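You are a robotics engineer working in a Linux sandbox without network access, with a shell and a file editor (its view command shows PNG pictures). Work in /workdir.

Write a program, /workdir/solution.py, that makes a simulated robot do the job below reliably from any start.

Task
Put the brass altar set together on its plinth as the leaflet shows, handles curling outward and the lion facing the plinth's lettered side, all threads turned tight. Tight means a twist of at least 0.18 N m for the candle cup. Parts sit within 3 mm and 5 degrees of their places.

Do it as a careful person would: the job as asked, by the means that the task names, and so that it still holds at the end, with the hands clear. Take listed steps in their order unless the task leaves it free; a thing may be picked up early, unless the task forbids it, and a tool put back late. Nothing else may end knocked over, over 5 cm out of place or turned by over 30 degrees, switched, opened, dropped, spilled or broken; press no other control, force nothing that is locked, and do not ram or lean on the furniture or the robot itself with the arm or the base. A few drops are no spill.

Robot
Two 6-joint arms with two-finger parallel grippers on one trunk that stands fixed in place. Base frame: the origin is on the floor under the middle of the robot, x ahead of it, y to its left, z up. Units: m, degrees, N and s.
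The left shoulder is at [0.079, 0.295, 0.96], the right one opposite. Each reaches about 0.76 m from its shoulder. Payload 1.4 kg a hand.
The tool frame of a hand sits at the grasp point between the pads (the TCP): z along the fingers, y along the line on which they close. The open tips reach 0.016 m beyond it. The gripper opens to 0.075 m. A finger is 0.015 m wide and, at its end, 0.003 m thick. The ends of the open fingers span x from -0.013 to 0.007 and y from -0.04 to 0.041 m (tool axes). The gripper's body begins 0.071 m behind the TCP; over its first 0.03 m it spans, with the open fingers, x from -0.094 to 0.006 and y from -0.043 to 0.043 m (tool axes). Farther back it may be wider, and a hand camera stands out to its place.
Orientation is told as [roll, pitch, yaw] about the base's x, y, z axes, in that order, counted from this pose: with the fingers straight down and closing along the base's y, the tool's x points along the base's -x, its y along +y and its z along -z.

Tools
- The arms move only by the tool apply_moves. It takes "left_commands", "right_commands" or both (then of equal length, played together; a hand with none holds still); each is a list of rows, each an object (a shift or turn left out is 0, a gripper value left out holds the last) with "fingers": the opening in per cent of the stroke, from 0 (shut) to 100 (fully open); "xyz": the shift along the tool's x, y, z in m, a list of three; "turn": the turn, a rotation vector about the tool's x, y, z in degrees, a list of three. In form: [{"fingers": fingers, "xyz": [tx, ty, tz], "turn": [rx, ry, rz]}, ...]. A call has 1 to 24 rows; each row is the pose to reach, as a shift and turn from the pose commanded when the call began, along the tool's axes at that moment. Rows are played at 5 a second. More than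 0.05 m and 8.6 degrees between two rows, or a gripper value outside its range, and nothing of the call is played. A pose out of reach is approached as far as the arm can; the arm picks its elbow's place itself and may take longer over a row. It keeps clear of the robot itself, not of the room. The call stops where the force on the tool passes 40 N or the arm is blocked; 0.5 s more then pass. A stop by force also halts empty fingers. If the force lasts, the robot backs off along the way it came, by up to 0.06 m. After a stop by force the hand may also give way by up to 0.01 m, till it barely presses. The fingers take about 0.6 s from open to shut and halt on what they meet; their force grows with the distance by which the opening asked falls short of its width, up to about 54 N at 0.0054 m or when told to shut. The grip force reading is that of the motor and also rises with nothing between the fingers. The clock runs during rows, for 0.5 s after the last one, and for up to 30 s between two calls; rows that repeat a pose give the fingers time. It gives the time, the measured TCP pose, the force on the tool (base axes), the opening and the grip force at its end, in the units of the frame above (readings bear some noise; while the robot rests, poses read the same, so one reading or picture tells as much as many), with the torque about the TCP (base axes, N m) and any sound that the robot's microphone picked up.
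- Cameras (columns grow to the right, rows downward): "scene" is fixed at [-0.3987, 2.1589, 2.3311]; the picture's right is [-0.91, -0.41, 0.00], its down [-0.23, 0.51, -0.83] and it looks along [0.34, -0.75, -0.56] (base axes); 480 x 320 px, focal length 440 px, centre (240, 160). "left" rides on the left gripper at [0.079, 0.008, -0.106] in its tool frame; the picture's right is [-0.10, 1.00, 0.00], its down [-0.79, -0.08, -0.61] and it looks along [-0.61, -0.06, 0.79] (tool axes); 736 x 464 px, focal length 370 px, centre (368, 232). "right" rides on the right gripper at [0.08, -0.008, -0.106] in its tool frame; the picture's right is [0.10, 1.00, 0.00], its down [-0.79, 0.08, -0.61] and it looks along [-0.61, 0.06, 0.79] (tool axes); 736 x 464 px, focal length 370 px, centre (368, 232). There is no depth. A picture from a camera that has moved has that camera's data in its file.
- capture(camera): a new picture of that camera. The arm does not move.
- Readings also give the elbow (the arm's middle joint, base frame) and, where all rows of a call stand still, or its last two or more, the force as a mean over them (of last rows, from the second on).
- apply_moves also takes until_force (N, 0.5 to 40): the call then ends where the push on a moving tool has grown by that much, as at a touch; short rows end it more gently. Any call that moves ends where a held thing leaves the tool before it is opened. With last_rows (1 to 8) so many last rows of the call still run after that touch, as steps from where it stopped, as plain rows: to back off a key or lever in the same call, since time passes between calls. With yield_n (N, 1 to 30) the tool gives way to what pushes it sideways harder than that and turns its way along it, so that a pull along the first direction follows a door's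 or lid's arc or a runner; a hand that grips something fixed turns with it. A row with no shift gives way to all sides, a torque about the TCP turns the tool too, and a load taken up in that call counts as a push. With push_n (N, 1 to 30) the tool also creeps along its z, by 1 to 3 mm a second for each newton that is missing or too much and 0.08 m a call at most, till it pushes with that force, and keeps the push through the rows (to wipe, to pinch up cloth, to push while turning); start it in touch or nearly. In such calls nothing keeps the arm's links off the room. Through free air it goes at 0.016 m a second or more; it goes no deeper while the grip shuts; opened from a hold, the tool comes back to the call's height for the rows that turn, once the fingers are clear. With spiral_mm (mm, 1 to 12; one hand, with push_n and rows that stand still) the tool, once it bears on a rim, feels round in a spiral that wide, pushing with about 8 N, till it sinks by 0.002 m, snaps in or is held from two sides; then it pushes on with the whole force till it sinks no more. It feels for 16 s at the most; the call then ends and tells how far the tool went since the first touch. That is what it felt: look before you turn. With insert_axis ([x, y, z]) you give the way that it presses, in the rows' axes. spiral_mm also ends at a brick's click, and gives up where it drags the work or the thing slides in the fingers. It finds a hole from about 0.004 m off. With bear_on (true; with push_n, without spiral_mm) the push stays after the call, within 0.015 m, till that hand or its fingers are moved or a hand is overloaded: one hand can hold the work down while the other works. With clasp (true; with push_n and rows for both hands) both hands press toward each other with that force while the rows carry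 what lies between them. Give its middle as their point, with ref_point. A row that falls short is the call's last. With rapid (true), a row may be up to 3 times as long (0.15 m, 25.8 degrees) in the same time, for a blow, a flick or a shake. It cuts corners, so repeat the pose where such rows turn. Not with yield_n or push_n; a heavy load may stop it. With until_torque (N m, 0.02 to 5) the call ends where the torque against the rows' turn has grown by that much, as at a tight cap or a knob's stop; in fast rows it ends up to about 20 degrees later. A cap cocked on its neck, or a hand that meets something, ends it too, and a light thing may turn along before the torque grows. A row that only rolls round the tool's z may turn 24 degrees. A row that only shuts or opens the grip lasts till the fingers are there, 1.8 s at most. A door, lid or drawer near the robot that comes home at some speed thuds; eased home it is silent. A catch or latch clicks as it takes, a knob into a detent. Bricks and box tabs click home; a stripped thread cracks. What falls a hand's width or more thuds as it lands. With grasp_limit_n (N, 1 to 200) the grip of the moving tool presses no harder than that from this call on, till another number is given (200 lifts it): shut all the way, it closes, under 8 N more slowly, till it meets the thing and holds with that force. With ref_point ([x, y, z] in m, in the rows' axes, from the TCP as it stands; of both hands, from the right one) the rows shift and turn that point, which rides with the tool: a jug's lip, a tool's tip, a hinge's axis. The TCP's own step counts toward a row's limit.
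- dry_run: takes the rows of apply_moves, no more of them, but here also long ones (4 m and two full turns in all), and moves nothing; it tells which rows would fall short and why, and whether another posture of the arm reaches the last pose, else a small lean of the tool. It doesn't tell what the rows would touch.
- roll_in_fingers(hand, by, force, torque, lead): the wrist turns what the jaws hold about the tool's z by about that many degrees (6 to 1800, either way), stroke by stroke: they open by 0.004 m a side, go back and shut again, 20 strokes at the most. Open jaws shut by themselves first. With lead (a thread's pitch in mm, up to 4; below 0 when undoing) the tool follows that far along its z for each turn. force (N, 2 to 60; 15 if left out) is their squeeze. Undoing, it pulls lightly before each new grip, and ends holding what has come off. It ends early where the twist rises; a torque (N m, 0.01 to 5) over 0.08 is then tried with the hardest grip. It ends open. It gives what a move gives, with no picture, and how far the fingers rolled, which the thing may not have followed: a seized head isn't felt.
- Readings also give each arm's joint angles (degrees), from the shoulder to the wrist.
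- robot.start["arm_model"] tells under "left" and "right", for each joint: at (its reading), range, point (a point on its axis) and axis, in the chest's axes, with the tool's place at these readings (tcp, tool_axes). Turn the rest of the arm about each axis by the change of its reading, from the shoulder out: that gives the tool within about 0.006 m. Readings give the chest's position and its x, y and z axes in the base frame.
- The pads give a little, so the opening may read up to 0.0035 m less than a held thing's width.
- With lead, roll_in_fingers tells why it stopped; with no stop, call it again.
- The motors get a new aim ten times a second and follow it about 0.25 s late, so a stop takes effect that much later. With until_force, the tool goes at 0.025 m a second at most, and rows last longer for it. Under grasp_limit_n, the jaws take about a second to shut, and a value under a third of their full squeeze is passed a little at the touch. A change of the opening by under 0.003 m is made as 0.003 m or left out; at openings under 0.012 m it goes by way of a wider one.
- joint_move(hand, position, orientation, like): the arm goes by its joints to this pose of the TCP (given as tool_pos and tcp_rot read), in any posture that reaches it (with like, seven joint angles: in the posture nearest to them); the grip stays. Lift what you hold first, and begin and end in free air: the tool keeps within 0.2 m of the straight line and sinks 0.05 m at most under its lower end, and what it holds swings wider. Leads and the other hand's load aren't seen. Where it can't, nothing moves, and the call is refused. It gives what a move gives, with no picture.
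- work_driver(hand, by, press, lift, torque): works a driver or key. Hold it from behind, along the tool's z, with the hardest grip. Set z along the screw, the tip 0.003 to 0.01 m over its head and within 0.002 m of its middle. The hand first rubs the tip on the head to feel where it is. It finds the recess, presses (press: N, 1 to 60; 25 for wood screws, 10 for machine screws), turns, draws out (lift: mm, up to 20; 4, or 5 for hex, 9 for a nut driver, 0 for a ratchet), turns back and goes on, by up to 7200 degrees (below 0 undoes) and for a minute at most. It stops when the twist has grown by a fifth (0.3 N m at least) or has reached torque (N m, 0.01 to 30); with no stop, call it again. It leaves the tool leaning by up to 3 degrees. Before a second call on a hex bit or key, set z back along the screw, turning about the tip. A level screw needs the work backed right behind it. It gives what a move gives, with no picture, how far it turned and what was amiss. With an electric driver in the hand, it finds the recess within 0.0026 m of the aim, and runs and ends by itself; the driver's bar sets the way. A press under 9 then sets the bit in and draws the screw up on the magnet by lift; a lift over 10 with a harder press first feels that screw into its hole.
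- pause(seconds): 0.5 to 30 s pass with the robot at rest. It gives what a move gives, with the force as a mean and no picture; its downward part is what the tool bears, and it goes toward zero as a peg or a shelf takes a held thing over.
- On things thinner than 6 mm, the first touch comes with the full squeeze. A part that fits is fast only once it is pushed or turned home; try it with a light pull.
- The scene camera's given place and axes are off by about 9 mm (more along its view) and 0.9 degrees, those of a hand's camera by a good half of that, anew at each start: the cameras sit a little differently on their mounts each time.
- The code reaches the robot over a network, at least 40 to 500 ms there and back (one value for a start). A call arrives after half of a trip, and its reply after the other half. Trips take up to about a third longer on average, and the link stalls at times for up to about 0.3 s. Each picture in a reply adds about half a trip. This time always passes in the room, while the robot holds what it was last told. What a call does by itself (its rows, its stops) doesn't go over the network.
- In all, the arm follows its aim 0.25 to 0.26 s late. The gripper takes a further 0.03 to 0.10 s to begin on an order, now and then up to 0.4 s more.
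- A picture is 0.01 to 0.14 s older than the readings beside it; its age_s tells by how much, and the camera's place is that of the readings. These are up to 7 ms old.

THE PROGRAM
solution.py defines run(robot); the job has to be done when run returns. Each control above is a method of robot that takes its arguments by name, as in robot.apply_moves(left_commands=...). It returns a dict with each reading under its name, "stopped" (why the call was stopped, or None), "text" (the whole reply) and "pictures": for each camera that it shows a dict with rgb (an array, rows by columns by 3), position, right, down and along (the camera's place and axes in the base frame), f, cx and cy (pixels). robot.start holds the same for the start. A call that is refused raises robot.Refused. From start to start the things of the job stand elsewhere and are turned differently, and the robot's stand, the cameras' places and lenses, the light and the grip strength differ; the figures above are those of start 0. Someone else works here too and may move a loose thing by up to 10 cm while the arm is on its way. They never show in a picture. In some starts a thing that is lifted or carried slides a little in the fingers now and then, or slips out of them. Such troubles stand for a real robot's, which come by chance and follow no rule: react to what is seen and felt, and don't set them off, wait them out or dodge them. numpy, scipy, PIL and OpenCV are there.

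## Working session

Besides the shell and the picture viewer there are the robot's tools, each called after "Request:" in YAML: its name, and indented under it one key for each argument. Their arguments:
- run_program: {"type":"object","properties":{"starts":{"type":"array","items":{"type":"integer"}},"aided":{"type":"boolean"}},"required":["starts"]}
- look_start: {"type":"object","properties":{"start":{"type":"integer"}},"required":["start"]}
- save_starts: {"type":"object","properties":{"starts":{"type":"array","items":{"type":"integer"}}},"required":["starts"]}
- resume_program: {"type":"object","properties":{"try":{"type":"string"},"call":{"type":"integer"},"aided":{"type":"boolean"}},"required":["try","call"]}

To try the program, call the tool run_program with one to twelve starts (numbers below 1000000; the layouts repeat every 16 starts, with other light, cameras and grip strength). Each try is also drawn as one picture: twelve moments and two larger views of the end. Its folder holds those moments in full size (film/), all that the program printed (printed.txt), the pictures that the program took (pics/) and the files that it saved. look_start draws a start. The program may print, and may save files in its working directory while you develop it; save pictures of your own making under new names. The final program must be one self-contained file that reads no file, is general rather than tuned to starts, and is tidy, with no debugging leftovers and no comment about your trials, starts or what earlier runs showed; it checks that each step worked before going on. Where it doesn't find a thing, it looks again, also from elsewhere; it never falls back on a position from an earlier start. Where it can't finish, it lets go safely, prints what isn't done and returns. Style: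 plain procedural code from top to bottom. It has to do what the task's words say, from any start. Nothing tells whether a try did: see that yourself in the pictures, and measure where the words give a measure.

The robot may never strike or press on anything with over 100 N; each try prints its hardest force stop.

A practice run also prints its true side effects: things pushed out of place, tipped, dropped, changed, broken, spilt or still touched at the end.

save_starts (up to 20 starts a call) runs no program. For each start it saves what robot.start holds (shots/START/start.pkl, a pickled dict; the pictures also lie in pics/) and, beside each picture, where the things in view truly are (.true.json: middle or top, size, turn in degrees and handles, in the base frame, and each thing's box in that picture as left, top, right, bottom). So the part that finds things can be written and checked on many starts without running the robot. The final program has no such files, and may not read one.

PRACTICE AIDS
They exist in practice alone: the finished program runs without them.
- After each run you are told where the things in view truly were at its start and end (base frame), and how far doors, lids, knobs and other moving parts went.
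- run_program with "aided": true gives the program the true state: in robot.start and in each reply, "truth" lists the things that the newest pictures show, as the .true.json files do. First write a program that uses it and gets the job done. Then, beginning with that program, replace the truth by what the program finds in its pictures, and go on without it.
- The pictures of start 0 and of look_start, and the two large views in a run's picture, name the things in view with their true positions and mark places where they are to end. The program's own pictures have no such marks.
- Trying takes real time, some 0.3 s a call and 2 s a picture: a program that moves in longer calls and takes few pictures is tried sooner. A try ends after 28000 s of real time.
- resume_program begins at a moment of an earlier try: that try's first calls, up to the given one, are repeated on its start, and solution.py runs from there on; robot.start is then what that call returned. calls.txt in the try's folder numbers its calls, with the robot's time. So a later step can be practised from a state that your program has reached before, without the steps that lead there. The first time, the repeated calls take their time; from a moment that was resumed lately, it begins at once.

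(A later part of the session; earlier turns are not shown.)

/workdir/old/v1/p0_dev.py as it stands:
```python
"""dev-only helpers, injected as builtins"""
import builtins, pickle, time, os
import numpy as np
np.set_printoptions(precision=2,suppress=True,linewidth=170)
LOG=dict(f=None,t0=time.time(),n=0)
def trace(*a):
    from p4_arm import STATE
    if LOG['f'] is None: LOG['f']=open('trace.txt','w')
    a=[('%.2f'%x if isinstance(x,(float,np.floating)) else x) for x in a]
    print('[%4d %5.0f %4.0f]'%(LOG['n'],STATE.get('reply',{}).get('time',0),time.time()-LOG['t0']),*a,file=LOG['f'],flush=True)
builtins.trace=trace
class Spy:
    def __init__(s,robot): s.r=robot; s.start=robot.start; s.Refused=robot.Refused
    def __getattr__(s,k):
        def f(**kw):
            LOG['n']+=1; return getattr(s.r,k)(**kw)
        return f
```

```bash
cd /workdir; ls; ls dev tmp | head -100; wc -l dev/*.py; cat dev/build.py
```

```text
data
dev
old
pics
runs
shots
solution.py
start0
tmp
dev:
__pycache__
build.py
devtools.py
p0_dev.py
p1_geometry.py
p2_shapes.py
p3_frames.py
p4_vision.py
p5_motion.py
p6_scene.py
p7_plan.py
p8_skills.py
p9_run.py

tmp:
P_ash.pkl
P_censer.pkl
P_cup.pkl
P_handle.pkl
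P_lid.pkl
P_pan.pkl
P_stick.pkl
__pycache__
a.py
all1.sh
c4.py
cal4.pkl
cal4b.pkl
col.py
crops.py
exp.py
exp_on
f1.py
f2.py
fs.py
h.py
kinfit.py
lefts.png
m.png
m1.png
m2.png
m3.png
m_ash.png
m_censer.png
m_cup.png
m_handle.png
m_lid.png
m_pan.png
m_stick.png
mont.py
o1.txt
o2.txt
res.sh
resume.txt
scenes.png
sh.py
sol.py
st0.pkl
st1.pkl
st10.pkl
st11.pkl
st12.pkl
st13.pkl
st14.pkl
st15.pkl
st2.pkl
st3.pkl
st4.pkl
st5.pkl
st6.pkl
st7.pkl
st8.pkl
st9.pkl
store.py
sv.py
t1.py
t2.py
t3.py
t4.py
tr0.txt
tr13.txt
tr2.txt
tr8.txt
truth.py
z.py
    7 dev/build.py
   56 dev/devtools.py
    3 dev/p0_dev.py
  232 dev/p1_geometry.py
  150 dev/p2_shapes.py
  158 dev/p3_frames.py
  232 dev/p4_vision.py
  181 dev/p5_motion.py
  321 dev/p6_scene.py
  251 dev/p7_plan.py
  181 dev/p8_skills.py
   44 dev/p9_run.py
 1816 total
import glob,sys,re
final='final' in sys.argv
s='\n'.join(open(f).read().strip('\n')+'\n\n' for f in sorted(glob.glob('/workdir/dev/p[0-9]_*.py')))
if final: s=''.join(l for l in s.splitlines(True) if '# DEV' not in l)
s=re.sub(r'\n{4,}','\n\n\n',s).strip('\n')+'\n'
open('/workdir/solution.py' if final or 'go' in sys.argv else '/workdir/tmp/sol.py','w').write(s)
if 'go' in sys.argv: open('/workdir/tmp/sol.py','w').write(s)
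```

```bash
cd /workdir; cat dev/p0_dev.py dev/devtools.py dev/p1_geometry.py dev/p2_shapes.py
```

```text
import os; os.environ['OPENBLAS_NUM_THREADS']='1'  # DEV
import sys; sys.path.insert(0,'/workdir/dev')  # DEV
from devtools import trace, Spy, snap, checkpoint, resumed, dump, experiment  # DEV
"""dev-only helpers"""
import pickle, time, os, sys
import numpy as np, cv2
cv2.setNumThreads(1)
np.set_printoptions(precision=2,suppress=True,linewidth=200)
LOG=dict(f=None,t0=time.time(),n=0,t=0,echo=False)
def trace(*a):
    a=[('%.2f'%x if isinstance(x,(float,np.floating)) else x) for x in a]
    if LOG['echo']: return print('[%.1f]'%(time.time()-LOG['t0']),*a)
    if LOG['f'] is None: LOG['f']=open('trace.txt','w')
    print('[%d %.0f %.0f]'%(LOG['n'],LOG['t'],time.time()-LOG['t0']),*a,file=LOG['f'],flush=True)
class Spy:
    def __init__(s,robot): s.r=robot; s.start=robot.start; s.Refused=robot.Refused
    def __getattr__(s,k):
        def f(**kw):
            LOG['n']+=1; r=getattr(s.r,k)(**kw); LOG['t']=r.get('time',LOG['t']); LOG['last']=r
            if k!='capture' and 'left_ft_force' in r:
                if 'c' not in LOG: LOG['c']=open('calls.log','w')
                h='right' if 'right_commands' in kw or kw.get('hand')=='right' else 'left'
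                print(LOG['n'],h,len(kw.get(h+'_commands',[])),*[r[h+x] for x in('_ft_force','_ft_torque','_joint angles','_opening')],(r['stopped'] or '')[:60],file=LOG['c'],flush=True)
            return r
        return f
def snap(views,focus,G):
    """overlay pictures, upright"""
    if LOG['echo']: return
    os.makedirs('snaps',exist_ok=True); c0=time.process_time()
    for k,v in enumerate(G['each'](views)):
        im=v['rgb'][:,:,::-1].copy()
        for n in G['known']()+G['PLINTH']:
            l=G['outline'](v,n,4)
            if l:
                for u,o in zip(l['u'],l['outer']): cv2.circle(im,tuple(np.int32(u*16)),12,(255,255,0) if o else (255,0,255),-1,cv2.LINE_AA,4)
        im=im[::-1,::-1].copy(); cv2.putText(im,'%d %s'%(LOG['n'],focus),(5,455),0,0.7,(0,0,255),2)
        cv2.imwrite('snaps/%04d%s.jpg'%(LOG['n'],'abcdefghijklmnop'[k]),im)
def checkpoint(tag,G):
    if LOG['echo']: return
    os.makedirs('ck',exist_ok=True)
    F={n:{k:x for k,x in f.items() if k!='model'} for n,f in G['FRAMES'].items()}
    S={k:x for k,x in G['STATE'].items() if k not in('robot','reply')}
    pickle.dump((F,G['ARMS'],S,LOG['n']),open('ck/%04d.pkl'%LOG['n'],'wb')); trace('CK',tag)
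def load_ck(path,G):
    F,A,S,n,*rest=pickle.load(open(path,'rb')); G['FRAMES'].clear()
    for k,f in F.items(): G['FRAMES'][k]=dict(f,model=G['MODELS'].get(f['kind']))
    G['ARMS'].update(A); G['STATE'].update(S); LOG['n']=n; return rest
def resumed(robot,G):
    if not robot.start['time']>0.5: return False
    load_ck(open('/workdir/tmp/resume.txt').read().strip(),G); G['STATE']['robot']=robot; G['take_readings'](robot.start); return True
def dump(views,focus,wide,G):
    if LOG['echo']: return
    os.makedirs('obs',exist_ok=True)
    F={n:{k:x for k,x in f.items() if k!='model'} for n,f in G['FRAMES'].items()}
    S={k:x for k,x in G['STATE'].items() if k not in('robot','reply')}
    pickle.dump((F,G['ARMS'],S,LOG['n'],[(cv2.imencode('.png',v['rgb'])[1],v['hand'],v['readings']) for v in views],focus,wide),open('obs/%04d.pkl'%LOG['n'],'wb'))
def experiment(G):
    if not os.path.exists('/workdir/tmp/exp_on'): return False
    exec(open('/workdir/tmp/exp.py').read(),G); return True
import cv2
import numpy as np
from scipy.interpolate import CubicSpline
from scipy.linalg import block_diag
from scipy.ndimage import map_coordinates
from scipy.spatial import ConvexHull, cKDTree
from scipy.spatial.transform import Rotation

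# ---------------------------------------------------------------- geometry

MM = 0.001
UP = np.array([0.0, 0.0, 1.0])


def unit(v):
    v = np.asarray(v, float)
    return v / (np.linalg.norm(v, axis=-1, keepdims=True) + 1e-12)


def pose(R=np.eye(3), p=(0, 0, 0)):
    """A 4 x 4 pose. This and the next helpers also take stacks of poses."""
    T = np.zeros(np.broadcast_shapes(np.shape(R)[:-2], np.shape(p)[:-1]) + (4, 4))
    T[..., :3, :3], T[..., :3, 3], T[..., 3, 3] = R, p, 1
    return T


def shift(x=0.0, y=0.0, z=0.0):
    return pose(p=np.stack(np.broadcast_arrays(x, y, z), -1))


def turn(axis, degrees):
    i, j = {"x": (1, 2), "y": (2, 0), "z": (0, 1)}[axis]
    c, s = np.cos(np.radians(degrees)), np.sin(np.radians(degrees))
    T = np.tile(np.eye(4), np.shape(degrees) + (1, 1))
    T[..., i, i], T[..., i, j], T[..., j, i], T[..., j, j] = c, -s, s, c
    return T


def inverse(T):
    R = np.swapaxes(T[..., :3, :3], -1, -2)
    return pose(R, -(R @ T[..., :3, 3:])[..., 0])


def apply(T, points):
    moved = np.asarray(points) @ np.swapaxes(T[..., :3, :3], -1, -2)
    return moved + (T[:3, 3] if T.ndim == 2 else T[..., None, :3, 3])


def combine(*stacks):
    """Every product of one pose from each stack."""
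    T = np.eye(4)[None]
    for stack_of_poses in stacks:
        T = (T[:, None] @ np.reshape(stack_of_poses, (1, -1, 4, 4))).reshape(-1, 4, 4)
    return T


def from_twist(x):
    return pose(cv2.Rodrigues(np.array(x[3:], float))[0], x[:3])


def to_twist(T):
    return np.r_[T[:3, 3], Rotation.from_matrix(T[:3, :3]).as_rotvec()]


def gap(A, B):
    """Distance (m) and angle (degrees) between two poses."""
    x = to_twist(inverse(A) @ B)
    return np.linalg.norm(x[:3]), np.degrees(np.linalg.norm(x[3:]))


def heading(v):
    return np.degrees(np.arctan2(v[..., 1], v[..., 0]))


def lean(T):
    """The angle of a pose's z axis from straight up."""
    return np.degrees(np.arccos(np.clip(T[..., 2, 2], -1, 1)))


def wrap(degrees, period=360.0):
    return (degrees + period / 2) % period - period / 2


# ---------------------------------------------------------------- solids, in mm


def polygon_distance(polygon, u, v):
    """Signed distance to a polygon, negative inside."""
    best, inside = np.full(u.shape, np.inf), np.zeros(u.shape, bool)
    for a, b in zip(polygon, np.roll(polygon, -1, 0)):
        e, du, dv = b - a, u - a[0], v - a[1]
        t = np.clip((du * e[0] + dv * e[1]) / (e @ e + 1e-12), 0, 1)
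        best = np.minimum(best, (du - t * e[0]) ** 2 + (dv - t * e[1]) ** 2)
        inside ^= ((a[1] > v) != (b[1] > v)) & (du < e[0] * dv / (e[1] + 1e-12))
    return np.sqrt(best) * np.where(inside, -1, 1)


def profile_distance(profile, r, z):
    """Signed distance to a profile of (radius, height); an open one is closed inward."""
    if np.abs(profile[0] - profile[-1]).max() > 1e-9:
        profile = np.vstack([[-500, profile[0, 1]], profile, [-500, profile[-1, 1]]])
    if r.size < 50000:
        return polygon_distance(profile, r, z)
    step = max(0.25, np.sqrt(np.ptp(r) * np.ptp(z) / 60000))
    table = polygon_distance(profile, *np.meshgrid(np.arange(r.min(), r.max() + step, step),
                                                   np.arange(z.min(), z.max() + step, step), indexing="ij"))
    return map_coordinates(table, [(r - r.min()) / step, (z - z.min()) / step], order=1, mode="nearest")


def lathe(profile, T=np.eye(4), sectors=64):
    """A solid of revolution; the profile runs from the bottom round the outside."""
    profile = np.array(profile, float)
    a = np.arange(sectors) * 2 * np.pi / sectors
    r, z = profile[:, :1], profile[:, 1:]
    mesh = np.stack([r * np.cos(a), r * np.sin(a), z + 0 * a], -1)
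    return dict(mesh=mesh, T=T, distance=lambda p: profile_distance(profile, np.hypot(p[:, 0], p[:, 1]), p[:, 2]))


def moulding(outline, profile, T=np.eye(4)):
    """An anticlockwise outline, widened by r at each height z of the profile."""
    outline, profile = np.array(outline, float), np.array(profile, float)
    out = unit(np.roll(outline, -1, 0) - outline)[:, ::-1] * [1, -1]
    mitre = (out + np.roll(out, 1, 0)) / (1 + np.sum(out * np.roll(out, 1, 0), 1, keepdims=True))
    mesh = np.array([np.c_[outline + r * mitre, np.full(len(outline), z)] for r, z in profile])

    def distance(p):
        if len(outline) == 4:
            r = np.max([(p[:, :2] - a) @ n for a, n in zip(outline, out)], 0)
        else:
            r = polygon_distance(outline, p[:, 0], p[:, 1])
        return profile_distance(profile, r, p[:, 2])
    return dict(mesh=mesh, T=T, distance=distance)


def rectangle(a, b):
    return [(a, -b), (a, b), (-a, b), (-a, -b)]


def slab(bottom, top):
    return [(-0.3, bottom), (0, bottom), (0, top), (-0.3, top)]


def box(x0, x1, y0, y1, z0, z1):
    return moulding([(x1, y0), (x1, y1), (x0, y1), (x0, y0)], slab(z0, z1))


def curve(points):
    """A smooth profile through the points."""
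    t = np.arange(len(points))
    return list(CubicSpline(t, points, bc_type="natural")(np.arange(0, t[-1] + 0.1, 0.5)))


def spheroid(centre, radius, half_length=None, axis=(0, 0, 1)):
    a = np.linspace(-np.pi / 2, np.pi / 2, 13)
    R = Rotation.align_vectors([unit(axis)], [UP])[0].as_matrix()
    return lathe(np.c_[radius * np.cos(a), (half_length or radius) * np.sin(a)], pose(R, centre), 20)


def stack(levels):
    """A solid through rectangles (z, x0, x1, y0, y1) at rising heights."""
    L = np.array(levels, float)
    rings = [[(x1, y0, z), (x1, y1, z), (x0, y1, z), (x0, y0, z)] for z, x0, x1, y0, y1 in L]
    mesh = np.array([[np.mean(rings[0], 0)] * 4] + rings + [[np.mean(rings[-1], 0)] * 4])

    def distance(p):
        x0, x1, y0, y1 = (np.interp(p[:, 2], L[:, 0], L[:, k]) for k in (1, 2, 3, 4))
        d = np.array([np.maximum(0.75 * (x0 - p[:, 0]), p[:, 0] - x1), np.maximum(y0 - p[:, 1], p[:, 1] - y1),
                      np.maximum(L[0, 0] - p[:, 2], p[:, 2] - L[-1, 0])])
        return np.linalg.norm(np.maximum(d, 0), axis=0) + np.minimum(d.max(0), 0)
    return dict(mesh=mesh, T=np.eye(4), distance=distance)


def solids_distance(solids, points):
    return np.min([s["distance"](apply(inverse(s["T"]), points)) for s in solids] + [np.full(len(points), 1e3)], 0)


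def mesh_edges(solid):
    """Start, end and the two face normals of every edge of a solid."""
    A = apply(solid["T"], solid["mesh"])
    B = np.roll(A, -1, 1)
    N = unit(np.cross(B[:-1] - A[1:], B[1:] - A[:-1]))
    rings, seams = (A[1:-1], B[1:-1], N[:-1], N[1:]), (A[:-1], A[1:], np.roll(N, 1, 1), N)
    return [np.vstack([r.reshape(-1, 3), s.reshape(-1, 3)]) for r, s in zip(rings, seams)]


def build_model(solids, step=1.0):
    """Edge samples, surface points and a distance grid of a union of solids, in metres."""
    samples = []
    for solid in solids:
        a, b, n1, n2 = mesh_edges(solid)
        count = np.ceil(np.linalg.norm(b - a, axis=1) / 1.2 - 1e-6).astype(int)
        count[np.sum(n1 * n2, 1) > 1 - 1e-7] = 0
        edge = np.repeat(np.arange(len(a)), count)
        along = (np.arange(len(edge)) - np.repeat(np.cumsum(count) - count, count) + 0.5) / count[edge]
        p = a[edge] + along[:, None] * (b - a)[edge]
        others = [s for s in solids if s is not solid]
        bare = np.maximum(*(solids_distance(others, p + 0.4 * n[edge]) for n in (n1, n2))) > 0.1
        samples.append([x[bare] for x in (p, (b - a)[edge] / count[edge, None], n1[edge], n2[edge])])
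    p, piece, n1, n2 = (np.vstack(x) for x in zip(*samples))
    corners = np.vstack([apply(s["T"], s["mesh"]).reshape(-1, 3) for s in solids])
    low, high = corners.min(0) - 4 * step, corners.max(0) + 4 * step
    cells = np.stack(np.meshgrid(*(np.arange(a, b, step) for a, b in zip(low, high)), indexing="ij"), -1)
    grid = solids_distance(solids, cells.reshape(-1, 3)).reshape(cells.shape[:3])
    skin = cells[(grid <= 0.3 * step) & (grid > -0.9 * step)]
    skin = skin[np.unique(np.floor(skin / max(3.0, 2.5 * step)), axis=0, return_index=True)[1]]
    return dict(p=p * MM, piece=piece * MM, n1=n1, n2=n2, crease=np.sum(n1 * n2, 1) < np.cos(np.radians(24)),
                grid=(grid * MM).astype(np.float32), low=low * MM, high=cells[-1, -1, -1] * MM, step=step * MM,
                skin=skin * MM, hull=corners[ConvexHull(corners).vertices] * MM, centre=cells[grid < 0].mean(0) * MM)


def model_distance(model, points):
    """Distance of points (in the model's frame) from its surface."""
    near = np.clip(points, model["low"], model["high"])
    d = map_coordinates(model["grid"], ((near - model["low"]) / model["step"]).T, order=1, mode="nearest")
    beyond = np.linalg.norm(points - near, axis=1)
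    return np.where(beyond > 0, np.hypot(beyond + 3 * model["step"], d - 3 * model["step"]), d)


def blocked(model, points, eye, margin):
    """Which of the points the model hides from the eye (all in the model's frame)."""
    ray = eye - points
    length = np.linalg.norm(ray, axis=1)
    ray = ray / length[:, None] + 1e-12
    a, b = (model["low"] - points) / ray, (model["high"] - points) / ray
    first, last = np.maximum(np.minimum(a, b).max(1), 0), np.minimum(np.maximum(a, b).min(1), length)
    hit = last > first
    if hit.any():
        count = int(min(90, (last - first)[hit].max() / (1.3 * model["step"]))) + 2
        t = first[hit, None] + (last - first)[hit, None] * np.linspace(0, 1, count)
        d = model_distance(model, (points[hit, None] + t[..., None] * ray[hit, None]).reshape(-1, 3)).reshape(t.shape)
        hit[hit] = (d < np.minimum(margin, 0.1 * t) - 0.15 * MM).any(1)
    return hit

# ---------------------------------------------------------------- the things, in mm, each on its own foot

LEG_HEADINGS = (-90, 30, 150)
PLINTH_TOP = 27.0
SOCKET_X, SOCKET_TOP = 49.4, 66.0


def plinth_solids():
    """The lettered side faces -y."""
    edge = [(2 * np.cos(a) - 2, PLINTH_TOP - 2 + 2 * np.sin(a)) for a in np.radians(np.arange(0, 91, 18))]
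    frame = [(-1, 27), (0, 27), (0, 33.6), (-3.2, 33.6), (-5.1, 31.3), (-5.1, 27), (-1, 27)]
    return [moulding(rectangle(174.9, 54.9), [(-5, 4), (0, 4)] + edge + [(-5, PLINTH_TOP)])] + \
        [moulding(rectangle(30.8, 30.8), frame, shift(x)) for x in (-130, 130)]


def ring_solids():
    ring = [(11, 27), (12.1, 27), (12.1, 32.7), (8.9, 32.7), (6.8, 29.8), (6.8, 27), (11, 27)]
    return [lathe(ring, turn("z", a) @ shift(32), 40) for a in LEG_HEADINGS]


def censer_solids():
    body = [(0, 22), (16, 22.5)] + curve([(25, 26), (31, 31), (38.2, 38), (42, 46), (43.7, 52.2)]) + \
        [(44.5, 53.2), (44.5, 54.6)] + curve([(43.7, 55.5), (41.1, 63), (36.4, 70), (27.7, 77.4)]) + \
        [(27.7, 94.4), (29, 95.9), (29, 97), (24.5, 97), (23.3, 92), (23.3, 51.5), (0, 51.5)]
    socket = [(-7, 47.8), (0, 47.8), (0, SOCKET_TOP), (-1.7, SOCKET_TOP), (-3.1, 62.5), (-3.1, 51), (-7, 51)]
    leg = [(0, 0), (3.6, 0)] + curve([(6, 2), (5.9, 6), (5.2, 12), (4.9, 18), (5.7, 24), (8.1, 30)]) + [(0, 36)]
    return [lathe(body)] + [moulding(rectangle(7.4, 7.4), socket, shift(x)) for x in (-SOCKET_X, SOCKET_X)] + \
        [lathe(leg, turn("z", a) @ shift(32), 24) for a in LEG_HEADINGS]


def ash_cup_solids():
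    return [lathe([(0, 0), (19.7, 0), (22.4, 2.7), (22.4, 34), (29, 34), (29, 46), (20.8, 46), (19.6, 42.1),
                   (19.6, 3), (0, 3)])]


def handle_solids():
    """The curl points along +x."""
    inner = [(4.1, 15.1), (3.4, 30.1), (-3.5, 48.2), (-2.3, 63.2), (4.6, 74.5), (15.8, 77.5)]
    outer = [(14.7, 83.2), (0.6, 79.9), (-8.6, 65.4), (-9.7, 48.3), (-2.9, 30.1), (-4.1, 15.1)]
    return [moulding(inner + outer, slab(-7, 7), turn("x", 90)),
            lathe([(0, -7.5), (5.6, -7.5), (5.6, 7.5), (0, 7.5)], turn("x", 90) @ shift(15.6, 77.2), 32),
            moulding(rectangle(4.1, 4), [(-3, 0), (-0.9, 0), (0, 1.5), (0, 16), (-3, 16)])]


def lid_solids():
    """The lion faces -y."""
    dome = [(0, 0), (17, 0), (18.5, 1.5), (18.5, 8), (28.9, 8)] + \
        curve([(28.9, 10.9), (26.7, 15), (23.3, 19), (18.4, 23), (13.9, 26.3)]) + [(0, 26.3)]
    lion = [spheroid((0, -4.6, 54.2), 8.4), spheroid((0, -12.6, 52.4), 4.8), spheroid((0, -2.9, 39.5), 8.1, 8.6),
            spheroid((0, 4.7, 33), 8.6, 10, (0, 1, 0)), spheroid((0, 13.9, 44.1), 3.4, 8.9, (0, 0.26, 1))]
    lion += [spheroid((7.5 * k, -2.9, 61.3), 1.5, 3.1) for k in (-1, 1)]
    lion += [spheroid((5.1 * k, -9.1, 33.3), 2.5, 8.5) for k in (-1, 1)]
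    lion += [spheroid((8 * np.sin(a), 1.1, 52.2 + 8 * np.cos(a)), 2.7) for a in np.radians(np.arange(-3, 4) * 41.3)]
    return [lathe(dome)] + lion


def candlestick_solids():
    stem = [(0, 4)] + curve([(21.5, 10.7), (20.7, 14), (17.1, 20), (12.5, 28.5)]) + [(6.4, 37.1)] + \
        curve([(8.5, 42), (11.2, 48), (12.3, 54), (12.6, 60), (10.5, 66), (8.5, 72), (7.8, 80), (7.6, 90)]) + \
        [(8.8, 95.1), (12, 99.5), (12, 104.2), (3.9, 104.2), (3.9, 130), (2.9, 131), (0, 131)]
    return [moulding(rectangle(24.8, 24.8), [(-5, 0), (0, 0), (0, 7.3), (-1.6, 10.7), (-5, 10.7)]),
            lathe(stem, sectors=48)]


def pan_solids():
    return [lathe([(4.2, 0), (27, 0), (36, 5.9), (36, 7.2), (25.8, 1.9), (11.9, 1.9), (11.9, 16), (4.2, 16), (4.2, 0)])]


def candle_cup_solids():
    return [lathe([(4.6, 10), (4.6, 0), (11.3, 0), (13.5, 13.7), (14.7, 17.9), (14.8, 32.8), (15.8, 37), (10.7, 37),
                   (10.7, 17.3), (4.6, 17.3), (4.6, 10)], sectors=48)]


def leaflet_solids():
    return [moulding([(-97, 0), (97, 0), (10, 265), (2, 265)], slab(-210, 210), turn("x", 90))]


# A finger's cross-sections in the tool frame: z, x from and to, inner and outer face.
FINGER = [(-60, -90, 6.5, 4.7, 26.3), (-44, -66, 6.4, 3.8, 20.2), (-28, -48.3, 6.2, 2.9, 13.5),
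          (-12, -33.6, 6.1, 1.8, 7.1), (-2, -19.3, 6, 0, 5.5), (6, -13.2, 6, 0, 4), (14, -4.9, 5.9, -0.1, 2.6)]

# Kind: its solids, the step of its distance grid, and its material.
SHAPES = {
    "plinth": (plinth_solids, 1.2, "wood"),
    "rings": (ring_solids, 0.8, "brass"),
    "censer": (censer_solids, 1.0, "brass"),
    "ash cup": (ash_cup_solids, 0.8, "copper"),
    "handle": (handle_solids, 0.6, "brass"),
    "lid": (lid_solids, 0.8, "brass"),
    "candlestick": (candlestick_solids, 0.8, "brass"),
    "drip pan": (pan_solids, 0.6, "brass"),
    "candle cup": (candle_cup_solids, 0.6, "brass"),
    "block": (lambda: [box(-45, 45, -15.5, 15.5, 0, 20), box(-61, 61, -11, 11, 0, 3)], 1.5, "wood"),
    "leaflet": (leaflet_solids, 5.0, "paper"),
    "finger +": (lambda: [stack(FINGER)], 1.0, "grey"),
    "finger -": (lambda: [stack([(z, a, b, -d, -c) for z, a, b, c, d in FINGER])], 1.0, "grey"),
    "palm": (lambda: [box(-94, 10, -66, 66, -92, -57), box(-73, -15, -29, 29, -200, -92)], 3.0, "grey"),
}
MODELS = {}

# How many turns about its own axis leave a kind of part as it was; a round one is tried in 24.
FOLDS = {"censer": 1, "ash cup": 24, "handle": 1, "lid": 1, "candlestick": 4, "drip pan": 24, "candle cup": 24}

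# In the leaflet's order: each part, what it sits on, its pose there, and how far it is lowered into it.
PLACES = {
    "censer": ("plinth", shift(z=PLINTH_TOP * MM), 0.006),
    "ash cup": ("censer", shift(z=0.063), 0.034),
    "handle 1": ("censer", shift(0.0494, 0, 0.051), 0.015),
    "handle 2": ("censer", shift(-0.0494, 0, 0.051) @ turn("z", 180), 0.015),
    "lid": ("ash cup", shift(z=0.038), 0.008),
    "candlestick 1": ("plinth", shift(0.13, 0, PLINTH_TOP * MM), 0.007),
    "candlestick 2": ("plinth", shift(-0.13, 0, PLINTH_TOP * MM), 0.007),
    "drip pan 1": ("candlestick 1", shift(z=0.1042), 0.027),
    "drip pan 2": ("candlestick 2", shift(z=0.1042), 0.027),
    "candle cup 1": ("candlestick 1", shift(z=0.1202), 0.011),
    "candle cup 2": ("candlestick 2", shift(z=0.1202), 0.011),
}
PARTS = {name: name.rstrip(" 12") for name in PLACES}


def symmetries(kind):
    return turn("z", np.arange(FOLDS[kind]) * 360 / FOLDS[kind])


def headings(kind, rest, step=15):
    """A rest pose turned about the vertical, in all the ways that differ."""
    return turn("z", np.arange(0, 360 / (FOLDS[kind] if abs(rest[2, 2]) > 0.99 else 1), step)) @ rest


def rest_poses(kind):
    """The poses in which a part lies still on a level surface, with its centre over the origin."""
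    centre = MODELS[kind]["centre"]
    planes = ConvexHull(MODELS[kind]["hull"] - centre).equations
    planes = planes[((-planes[:, 3:] * planes[:, :3]) @ planes[:, :3].T + planes[:, 3]).max(1) < 1e-5]
    rests = []
    for plane in planes[np.argsort(-planes[:, 3])]:
        if all((symmetries(kind)[:, :3, :3] @ plane[:3] @ T[2, :3]).min() > -np.cos(np.radians(20)) for T in rests):
            R = Rotation.align_vectors([-UP], [plane[:3]])[0].as_matrix()
            rests.append(pose(R, -plane[3] * UP - R @ centre))
    return rests


def build_models():
    for kind, (solids, step, paint) in SHAPES.items():
        MODELS[kind] = dict(build_model(solids(), step), paint=paint)
    for kind in FOLDS:
        MODELS[kind]["rests"] = rest_poses(kind)
    unshaded = MODELS["plinth"]["p"][:, 2] > 0.02
    MODELS["plinth"].update({key: MODELS["plinth"][key][unshaded] for key in ("p", "piece", "n1", "n2", "crease")})
```

```bash
cd /workdir; cat dev/p3_frames.py dev/p4_vision.py
```

```text
# ---------------------------------------------------------------- the scene: a tree of frames

SIDES = {"left": 1, "right": -1}
FRAMES = {}
STATE = {}


class Setback(Exception):
    """A step went wrong in a way that another look and another try may mend."""


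def add_frame(name, parent, rel, kind=None):
    FRAMES[name] = dict(parent=parent, rel=rel, drift=np.zeros(6), kind=kind, model=MODELS.get(kind))


def lineage(name):
    return [] if name is None else [name] + lineage(FRAMES[name]["parent"])


def world(name):
    return np.eye(4) if name is None else world(FRAMES[name]["parent"]) @ FRAMES[name]["rel"]


def put(name, T, parent=None):
    """Give a frame the world pose T; from now on it rides on the parent."""
    FRAMES[name].update(parent=parent, rel=inverse(world(parent)) @ T, drift=np.zeros(6))


def nudge(name, x):
    """Shift a frame along, and turn it in place about, its parent's axes. For a hand, x corrects its joints."""
    frame = FRAMES[name]
    frame["drift"] = frame["drift"] + x
    frame["rel"] = pose(from_twist(x)[:3, :3] @ frame["rel"][:3, :3], frame["rel"][:3, 3] + x[:3])


def spread(x, y, z, rx, ry, rz):
    """The covariance of a pose from its spreads in mm and degrees."""
    return np.diag(np.r_[np.array([x, y, z]) * MM, np.radians([rx, ry, rz])] ** 2)


def bodies():
    return [name for name, frame in FRAMES.items() if frame["model"] is not None]


def obstacles():
    return [name for name in bodies() if lineage(name)[-1] not in SIDES]


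def own_parts(hand):
    return [hand + " " + kind for kind in ("finger +", "finger -", "palm")]


def held(hand):
    return next((name for name in bodies() if FRAMES[name]["parent"] == hand and name not in own_parts(hand)), None)


def table_height():
    return world("table")[2, 3]


# ---------------------------------------------------------------- the arms

LIMITS = np.array([[-148, 173], [-88, 118], [20, 175], [-88, 88], [2, 178], [-118, 118]])
UPPER_ARM, FOREARM = 0.264, np.array([0.245, 0.06])
FINGERS_DOWN = turn("y", 180)
STROKE = 0.075
ARMS = {}


def other(hand):
    return "right" if hand == "left" else "left"


def shoulder(hand):
    return STATE["chest"] @ shift(0.06, 0.3 * SIDES[hand])


def joint_frames(hand, q):
    """The frames of the six joints and of the tool."""
    side, q = SIDES[hand], np.moveaxis(q, -1, 0)
    frames = [shoulder(hand) @ turn("z", -side * q[0])]
    for link in (shift(0.02) @ turn("y", q[1]), shift(z=UPPER_ARM) @ turn("y", q[2] - 90),
                 shift(FOREARM[0], 0, FOREARM[1]) @ turn("y", q[3]), shift(0.074) @ turn("z", side * (q[4] - 90)),
                 turn("x", -side * q[5]), shift(0.1663, 0, -0.044) @ turn("y", 90)):
        frames.append(frames[-1] @ link)
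    return frames


def solve_joints(hand, T):
    """The joint angles for tool poses, and the degrees left to the nearest limit."""
    side, T = SIDES[hand], inverse(shoulder(hand)) @ T
    wrist = T[..., :3, 3] - 0.1663 * T[..., :3, 2] - 0.044 * T[..., :3, 0]
    swing = np.arctan2(wrist[..., 1], wrist[..., 0])
    c, s = np.cos(swing)[..., None], np.sin(swing)[..., None]
    ahead, across = c * T[..., 0, :3] + s * T[..., 1, :3], c * T[..., 1, :3] - s * T[..., 0, :3]
    yaw, pitch = np.arcsin(np.clip(across[..., 2], -1, 1)), np.arctan2(-T[..., 2, 2], ahead[..., 2])
    out = np.hypot(wrist[..., 0], wrist[..., 1]) - 0.02 - 0.074 * np.cos(pitch)
    high = wrist[..., 2] + 0.074 * np.sin(pitch)
    a, b, c = UPPER_ARM, np.hypot(*FOREARM), np.hypot(out, high)
    raised = np.arctan2(out, high) - np.arccos(np.clip((a * a + c * c - b * b) / (2 * a * c), -1, 1))
    bent = np.arccos(np.clip((c * c - a * a - b * b) / (2 * a * b), -1, 1)) + np.arctan2(*FOREARM[::-1])
    q = np.degrees(np.stack([-side * swing, raised, bent, pitch - raised - bent + np.pi / 2, np.pi / 2 + side * yaw,
                             -side * np.arctan2(across[..., 0], across[..., 1])], -1))
    read = q - joint_errors(hand)
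    return q, np.minimum(read - LIMITS[:, 0], LIMITS[:, 1] - read).min(-1)


def leaning(azimuth, tilt, roll=0):
    """Fingers tilted from straight down toward an azimuth, then rolled."""
    return turn("z", azimuth) @ turn("y", -np.asarray(tilt)) @ FINGERS_DOWN @ turn("z", roll)


def joint_errors(hand):
    """What calibration found, and the correction for where the arm works now."""
    return ARMS[hand]["errors"] + np.degrees(FRAMES[hand]["drift"])


def joints(hand):
    return ARMS[hand]["read"] + joint_errors(hand)


def stage(readings):
    """Set the hands' frames from their joint readings and openings."""
    for hand, (q, opening) in readings.items():
        ARMS[hand].update(read=q, opening=opening)
        ARMS[hand]["links"] = joint_frames(hand, joints(hand))
        FRAMES[hand]["rel"] = ARMS[hand]["links"][-1]
        FRAMES[hand + " finger +"]["rel"] = shift(y=opening / 2)
        FRAMES[hand + " finger -"]["rel"] = shift(y=-opening / 2)


def read_pose(reply, hand):
    R = Rotation.from_euler("xyz", reply[hand + "_tcp_rot"], degrees=True).as_matrix()
    return pose(R, reply[hand + "_tool_pos"]) @ FINGERS_DOWN


def take_readings(reply):
    STATE["reply"] = reply
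    STATE["readings"] = {h: (solve_joints(h, read_pose(reply, h))[0], reply[h + "_opening"]) for h in SIDES}
    stage(STATE["readings"])


def set_up_arms(robot):
    start = robot.start
    STATE.update(robot=robot, chest=pose(Rotation.from_matrix(np.array(start["chest axes"]).T).as_matrix(),
                                         start["chest position"]))
    for hand in SIDES:
        picture = start["pictures"][hand]
        R = Rotation.from_matrix(np.array([picture["right"], picture["down"], picture["along"]]).T).as_matrix()
        ARMS[hand] = dict(lens=np.array([picture["f"], picture["cx"] - 0.5, picture["cy"] - 0.5]), errors=np.zeros(6))
        add_frame(hand, None, np.eye(4))
        add_frame(hand + " camera", hand, inverse(read_pose(start, hand)) @ pose(R, picture["position"]))
        for name in own_parts(hand):
            add_frame(name, hand, np.eye(4), name[len(hand) + 1:])
    add_frame("table", None, shift(z=STATE["chest"][2, 3] - 0.22))
    take_readings(start)


# ---------------------------------------------------------------- pictures

TONES = np.float32([[0.35, 0.5, 0.15], [1, -1, 0], [0, 0.7, -0.7]]).T
# Polished metal takes on the colours of what it mirrors.
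LOOKS = {"brass": ("brass", "copper"), "copper": ("brass", "copper", "wood"), "wood": ("wood",), "grey": ("grey",)}


def ramp(x, a, b):
    return np.clip((x - a) / (b - a), 0, 1)


def make_view(rgb, hand, readings):
    """A picture, with how much each pixel looks like each material. The grey gripper gives the white balance."""
    soft = cv2.GaussianBlur(rgb.astype(np.float32), (0, 0), 0.7) + 6
    red, yellow, light = np.log(soft[..., 0] / soft[..., 1]), np.log(soft[..., 1] / soft[..., 2]), soft[..., 1]
    gripper = np.s_[425:, 290:450]
    red, yellow = red - np.median(red[gripper]), yellow - np.median(yellow[gripper])
    hue, depth = np.degrees(np.arctan2(yellow, red)), np.hypot(red, yellow)
    gleam = ramp(light, 170, 225) * ramp(yellow, 0.04, 0.12)
    paints = dict(
        brass=np.maximum(ramp(hue, 36, 50) * ramp(hue, 135, 115) * ramp(yellow, 0.2, 0.32), gleam),
        copper=ramp(hue, 18, 28) * ramp(hue, 58, 48) * ramp(depth, 0.36, 0.48),
        wood=ramp(hue, -40, -15) * ramp(red, 0.03, 0.13) * np.maximum(ramp(hue, 32, 22), ramp(hue, 55, 42) * ramp(depth, 0.5, 0.4)),
        grey=ramp(depth, 0.16, 0.08) * ramp(light, 170, 140),
        paper=ramp(light, 150, 190) * ramp(depth, 0.25, 0.15),
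        green=ramp(red, -0.03, -0.12) * ramp(light, 190, 160))
    grain = np.median(np.linalg.norm(np.diff(cv2.blur(rgb[:400] @ TONES, (1, 3)), axis=1), axis=2))
    return dict(rgb=rgb, hand=hand, readings=readings, slack=np.zeros(6), lens=ARMS[hand]["lens"], faint=3 + 1.5 * grain,
                paints={k: np.uint8(255 * v) for k, v in paints.items()})


def look(hand):
    return make_view(STATE["robot"].capture(camera=hand)["pictures"][hand]["rgb"], hand, STATE["readings"])


def each(views):
    """Go through views with the arms set as they stood for each, and leave them as they stand now."""
    try:
        for view in views:
            q, opening = view["readings"][view["hand"]]
            stage({**view["readings"], view["hand"]: (q + np.degrees(view["slack"]), opening)})
            yield view
    finally:
        stage(STATE["readings"])


def eye(view):
    return world(view["hand"] + " camera")


def paint_of(view, name):
    return np.max([view["paints"][paint] for paint in LOOKS[FRAMES[name]["model"]["paint"]]], 0) * np.float32(1 / 255)


def project(lens, points):
    return points[..., :2] / np.maximum(points[..., 2:], 1e-3) * lens[0] + lens[1:]


def pixels(view, points):
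    return project(view["lens"], apply(inverse(eye(view)), points))


def in_picture(u):
    return (u > 4).all(-1) & (u < [731, 459]).all(-1)


def pixel_ray(lens, u):
    u = np.asarray(u, float)
    return unit(np.concatenate([(u - lens[1:]) / lens[0], np.ones(u.shape[:-1] + (1,))], -1))


def sample(image, u, kind=cv2.INTER_LINEAR):
    u = np.clip(u, -9000, 9000).astype(np.float32)
    return cv2.remap(image, u[..., 0], u[..., 1], kind, borderMode=cv2.BORDER_REPLICATE)


def cover(view, names, grow):
    """The pixels within the bodies' convex outlines, grown by some pixels."""
    mask = np.zeros(view["rgb"].shape[:2], np.uint8)
    for name in names:
        points = apply(inverse(eye(view)) @ world(name), FRAMES[name]["model"]["hull"])
        if (points[:, 2] > 0.02).sum() > 3:
            u = project(view["lens"], points[points[:, 2] > 0.02])
            cv2.fillConvexPoly(mask, cv2.convexHull(np.int32(np.round(u))), 1)
    return cv2.dilate(mask, np.ones((2 * grow + 1,) * 2, np.uint8))


# ---------------------------------------------------------------- fitting shapes to pictures


def outline(view, name, spacing):
    """The visible edge points of a body: place on it, pixel, normal, and whether it is an outer edge."""
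    model, lens, to_camera = FRAMES[name]["model"], view["lens"], inverse(eye(view))
    T = to_camera @ world(name)
    if not in_picture(project(lens, apply(T, model["hull"]))).any():
        return None
    origin = inverse(T)[:3, 3]
    facing1, facing2 = (np.einsum("ij,ij->i", model[n], origin - model["p"]) > 0 for n in ("n1", "n2"))
    i = np.nonzero((facing1 != facing2) | (model["crease"] & facing1))[0]
    q = apply(T, model["p"][i])
    u = project(lens, q)
    along = project(lens, q + model["piece"][i] @ T[:3, :3].T) - u
    length = np.linalg.norm(along, axis=1) * ((q[:, 2] > 0.03) & in_picture(u))
    if length.sum() < 10 * spacing:
        return None
    k = np.unique(np.searchsorted(np.cumsum(length), np.arange(0.5, length.sum(), spacing)))
    i, q, u, normal = i[k], q[k], u[k], unit(along[k])[:, ::-1] * [1, -1]
    outward = (model["n1"][i] + model["n2"][i]) @ T[:3, :3].T
    normal *= np.sign(np.sum((project(lens, q + 1e-4 * outward) - u) * normal, 1, keepdims=True) + 1e-12)
    lifted = model["p"][i] + 0.25 * MM * unit(model["n1"][i] * facing1[i, None] + model["n2"][i] * facing2[i, None])
    seen, outer = ~blocked(model, lifted, origin, 0), facing1[i] != facing2[i]
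    lifted, past = apply(T, lifted), pixel_ray(lens, u + 2.0 * normal) * 0.9
    for body in bodies():
        back, shape = inverse(to_camera @ world(body)), FRAMES[body]["model"]
        if body != name and seen.any():
            margin = 0.3 * MM if body in lineage(name) or name in lineage(body) else 1.2 * MM
            seen[seen] = ~blocked(shape, apply(back, lifted[seen]), back[:3, 3], margin)
        if shape["paint"] in LOOKS[model["paint"]] and (seen & outer).any():
            outer[seen & outer] = ~blocked(shape, apply(back, past[seen & outer]), back[:3, 3], 0)
    if seen.sum() < 6:
        return None
    return dict(p=model["p"][i[seen]], u=u[seen], normal=normal[seen], outer=outer[seen], depth=q[seen, 2])


def edge_candidates(view, name, line, reach):
    """Offsets and weights of the picture's edges along the normal of each outline point."""
    s = np.arange(-reach - 2.5, reach + 2.6, 0.5)
    track = line["u"][:, None] + s[None, :, None] * line["normal"][:, None]
    side, rgb = 1.2 * line["normal"][:, None, ::-1] * [1, -1], view["rgb"].astype(np.float32)
    tone = sum(sample(rgb, track + k * side, cv2.INTER_CUBIC) for k in (-1, 0, 1)) @ TONES / 3
    slope = np.linalg.norm(tone[:, 5:-3] - tone[:, 3:-5], axis=2)
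    a, b, c = slope[:, :-2], slope[:, 1:-1], slope[:, 2:]
    peak = (b > a) & (b >= c)
    paint = sample(paint_of(view, name), track)
    inside, beyond = np.maximum(paint[:, :-10], paint[:, 2:-8]), np.minimum(paint[:, 10:], paint[:, 8:-2])
    match = np.where(line["outer"][:, None], 0.06 + 0.94 * inside * (1 - beyond), 0.15 + 0.45 * inside * beyond)
    offset = s[5:-5] + 0.25 * (a - c) / np.minimum(a - 2 * b + c, -1e-6) * peak
    return offset, peak * match * b ** 3 / (b ** 3 + view["faint"] ** 3)


def pixel_motion(view, name, points, free):
    """How the pixels of a body's points move as the free frames are nudged (points x 2 x 6 for each frame)."""
    C, X = eye(view), apply(world(name), points)
    q = apply(inverse(C), X)
    G = np.stack([np.outer(1 / q[:, 2], C[:3, k]) - np.outer(q[:, k] / q[:, 2] ** 2, C[:3, 2]) for k in (0, 1)], 1)
    blocks = []
    for frame in free:
        moved = G * view["lens"][0] * ((frame in lineage(name)) - (frame in lineage(view["hand"] + " camera")))
        if frame in SIDES:
            side = SIDES[frame]
            for link, k, sign in zip(ARMS[frame]["links"], (2, 1, 1, 1, 2, 0), (-side, 1, 1, 1, side, -side)):
                blocks.append(moved @ np.cross(sign * link[:3, k], X - link[:3, 3])[..., None])
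        else:
            axes = world(FRAMES[frame]["parent"])[:3, :3]
            blocks += [moved @ axes, np.cross((X - world(frame)[:3, 3])[:, None], moved) @ axes]
    return np.concatenate(blocks, 2)


def nudge_all(free, x):
    for name, part in zip(free, x.reshape(-1, 6)):
        nudge(name, part)
    stage(STATE["readings"])


def seek(views, names, priors, scale=1.0, tries=600, rounds=7):
    """Move the frames in priors (name: covariance) till the bodies' outlines enclose their colours: wide and rough."""
    free, parts = list(priors), []
    for view in each(views):
        for name in names:
            line = outline(view, name, 6.0)
            if line and line["outer"].sum() > 3:
                p, u, normal = (line[key][line["outer"]] for key in ("p", "u", "normal"))
                parts.append((paint_of(view, name), u, normal, pixel_motion(view, name, p, free).reshape(2 * len(p), -1)))
    if not parts:
        return
    cov, drift = block_diag(*priors.values()), np.concatenate([FRAMES[name]["drift"] for name in free])
    random, mean, info, cov = np.random.default_rng(0), 0 * drift, np.linalg.inv(cov), cov * scale ** 2
    motion = np.vstack([part[3] for part in parts])
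    for _ in range(rounds):
        width = np.clip(0.5 * np.sqrt(np.mean(np.sum(motion @ cov * motion, 1))), 1.5, 8.0)
        x = mean + random.standard_normal((tries, len(mean))) @ np.linalg.cholesky(cov).T
        x[0] = mean
        score = -0.002 * np.sum((x + drift) @ info * (x + drift), 1)
        for paint, u, normal, m in parts:
            soft, at = cv2.GaussianBlur(paint, (0, 0), 0.6 * width), u + (x @ m.T).reshape(tries, -1, 2)
            score += (sample(soft, at - width * normal) - sample(soft, at + width * normal)).sum(1) * 2 / len(motion)
        best = x[np.argsort(-score)[:tries // 15]]
        mean, cov = best[:tries // 60].mean(0), 0.8 * np.cov(best.T) + 0.2 * cov
    nudge_all(free, mean)


def fit(views, names, priors, widths=(3.0, 1.6, 0.9), slack=0.001):
    """Move the frames in priors till the bodies' edges lie on the pictures' edges.

    Each view may also correct its arm's joints by about slack degrees, and each outline may be a little bolder or
    leaner. Returns for each body the share of its outer edge points that were found, their number, and the share
    of all its edge points."""
    free, slacks = list(priors), np.radians(np.repeat(slack * np.ones(len(views)), 6))
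    for width in widths:
        rows, bold = [], []
        for k, view in enumerate(each(views)):
            for name in names:
                line = outline(view, name, max(2.5, width))
                if line:
                    J = np.einsum("ij,ijk->ik", line["normal"], pixel_motion(view, name, line["p"], free + [view["hand"]]))
                    J = np.hstack([J[:, :-6], np.kron(np.eye(len(views))[k], J[:, -6:])])
                    offset, weight = edge_candidates(view, name, line, int(3 * width) + 1)
                    scale = MM * view["lens"][0] / line["depth"][:, None]
                    rows.append((J, offset, weight, line["outer"], scale, np.full(len(J), names.index(name))))
                    bold.append((0.3 + 0.15 * scale) * line["outer"][:, None])
        if not rows:
            return {name: (0.0, 0, 0.0) for name in names}
        J, offset, weight, outer, scale, owner = (np.concatenate(column) for column in zip(*rows))
        J = np.hstack([J, block_diag(*bold)])
        info = np.linalg.inv(block_diag(*priors.values(), np.diag(slacks ** 2), np.eye(len(bold))))
        drift = np.concatenate([FRAMES[name]["drift"] for name in free] + [view["slack"] for view in views])
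        drift, x = np.r_[drift, np.zeros(len(bold))], np.zeros(len(info))
        for _ in range(8):
            belief = weight * np.exp(-0.5 * ((offset - (J @ x)[:, None]) / width) ** 2)
            total = belief.sum(1)
            aim = (belief * offset).sum(1) / (total + 1e-9)
            trust = total / (total + 0.25) / ((1.5 * width) ** 2 + TUNE * scale[:, 0] ** 2)
            x = np.linalg.solve(J.T @ (J * trust[:, None]) + info, J.T @ (trust * aim) - info @ drift)
        for view, part in zip(views, x[6 * len(free):-len(bold)].reshape(-1, 6)):
            view["slack"] = view["slack"] + part
        nudge_all(free, x[:6 * len(free)])
    miss = np.abs(offset - (J @ x)[:, None])
    hit = (weight * (miss < np.maximum(1.3, 0.7 * scale))).max(1) > np.where(outer, 0.3, 0.2)
    return {name: (hit[outer & (owner == k)].sum() / (np.sum(outer & (owner == k)) + 3), np.sum(outer & (owner == k)),
                   hit[owner == k].sum() / (np.sum(owner == k) + 3)) for k, name in enumerate(names)}
TUNE = 0.5
```

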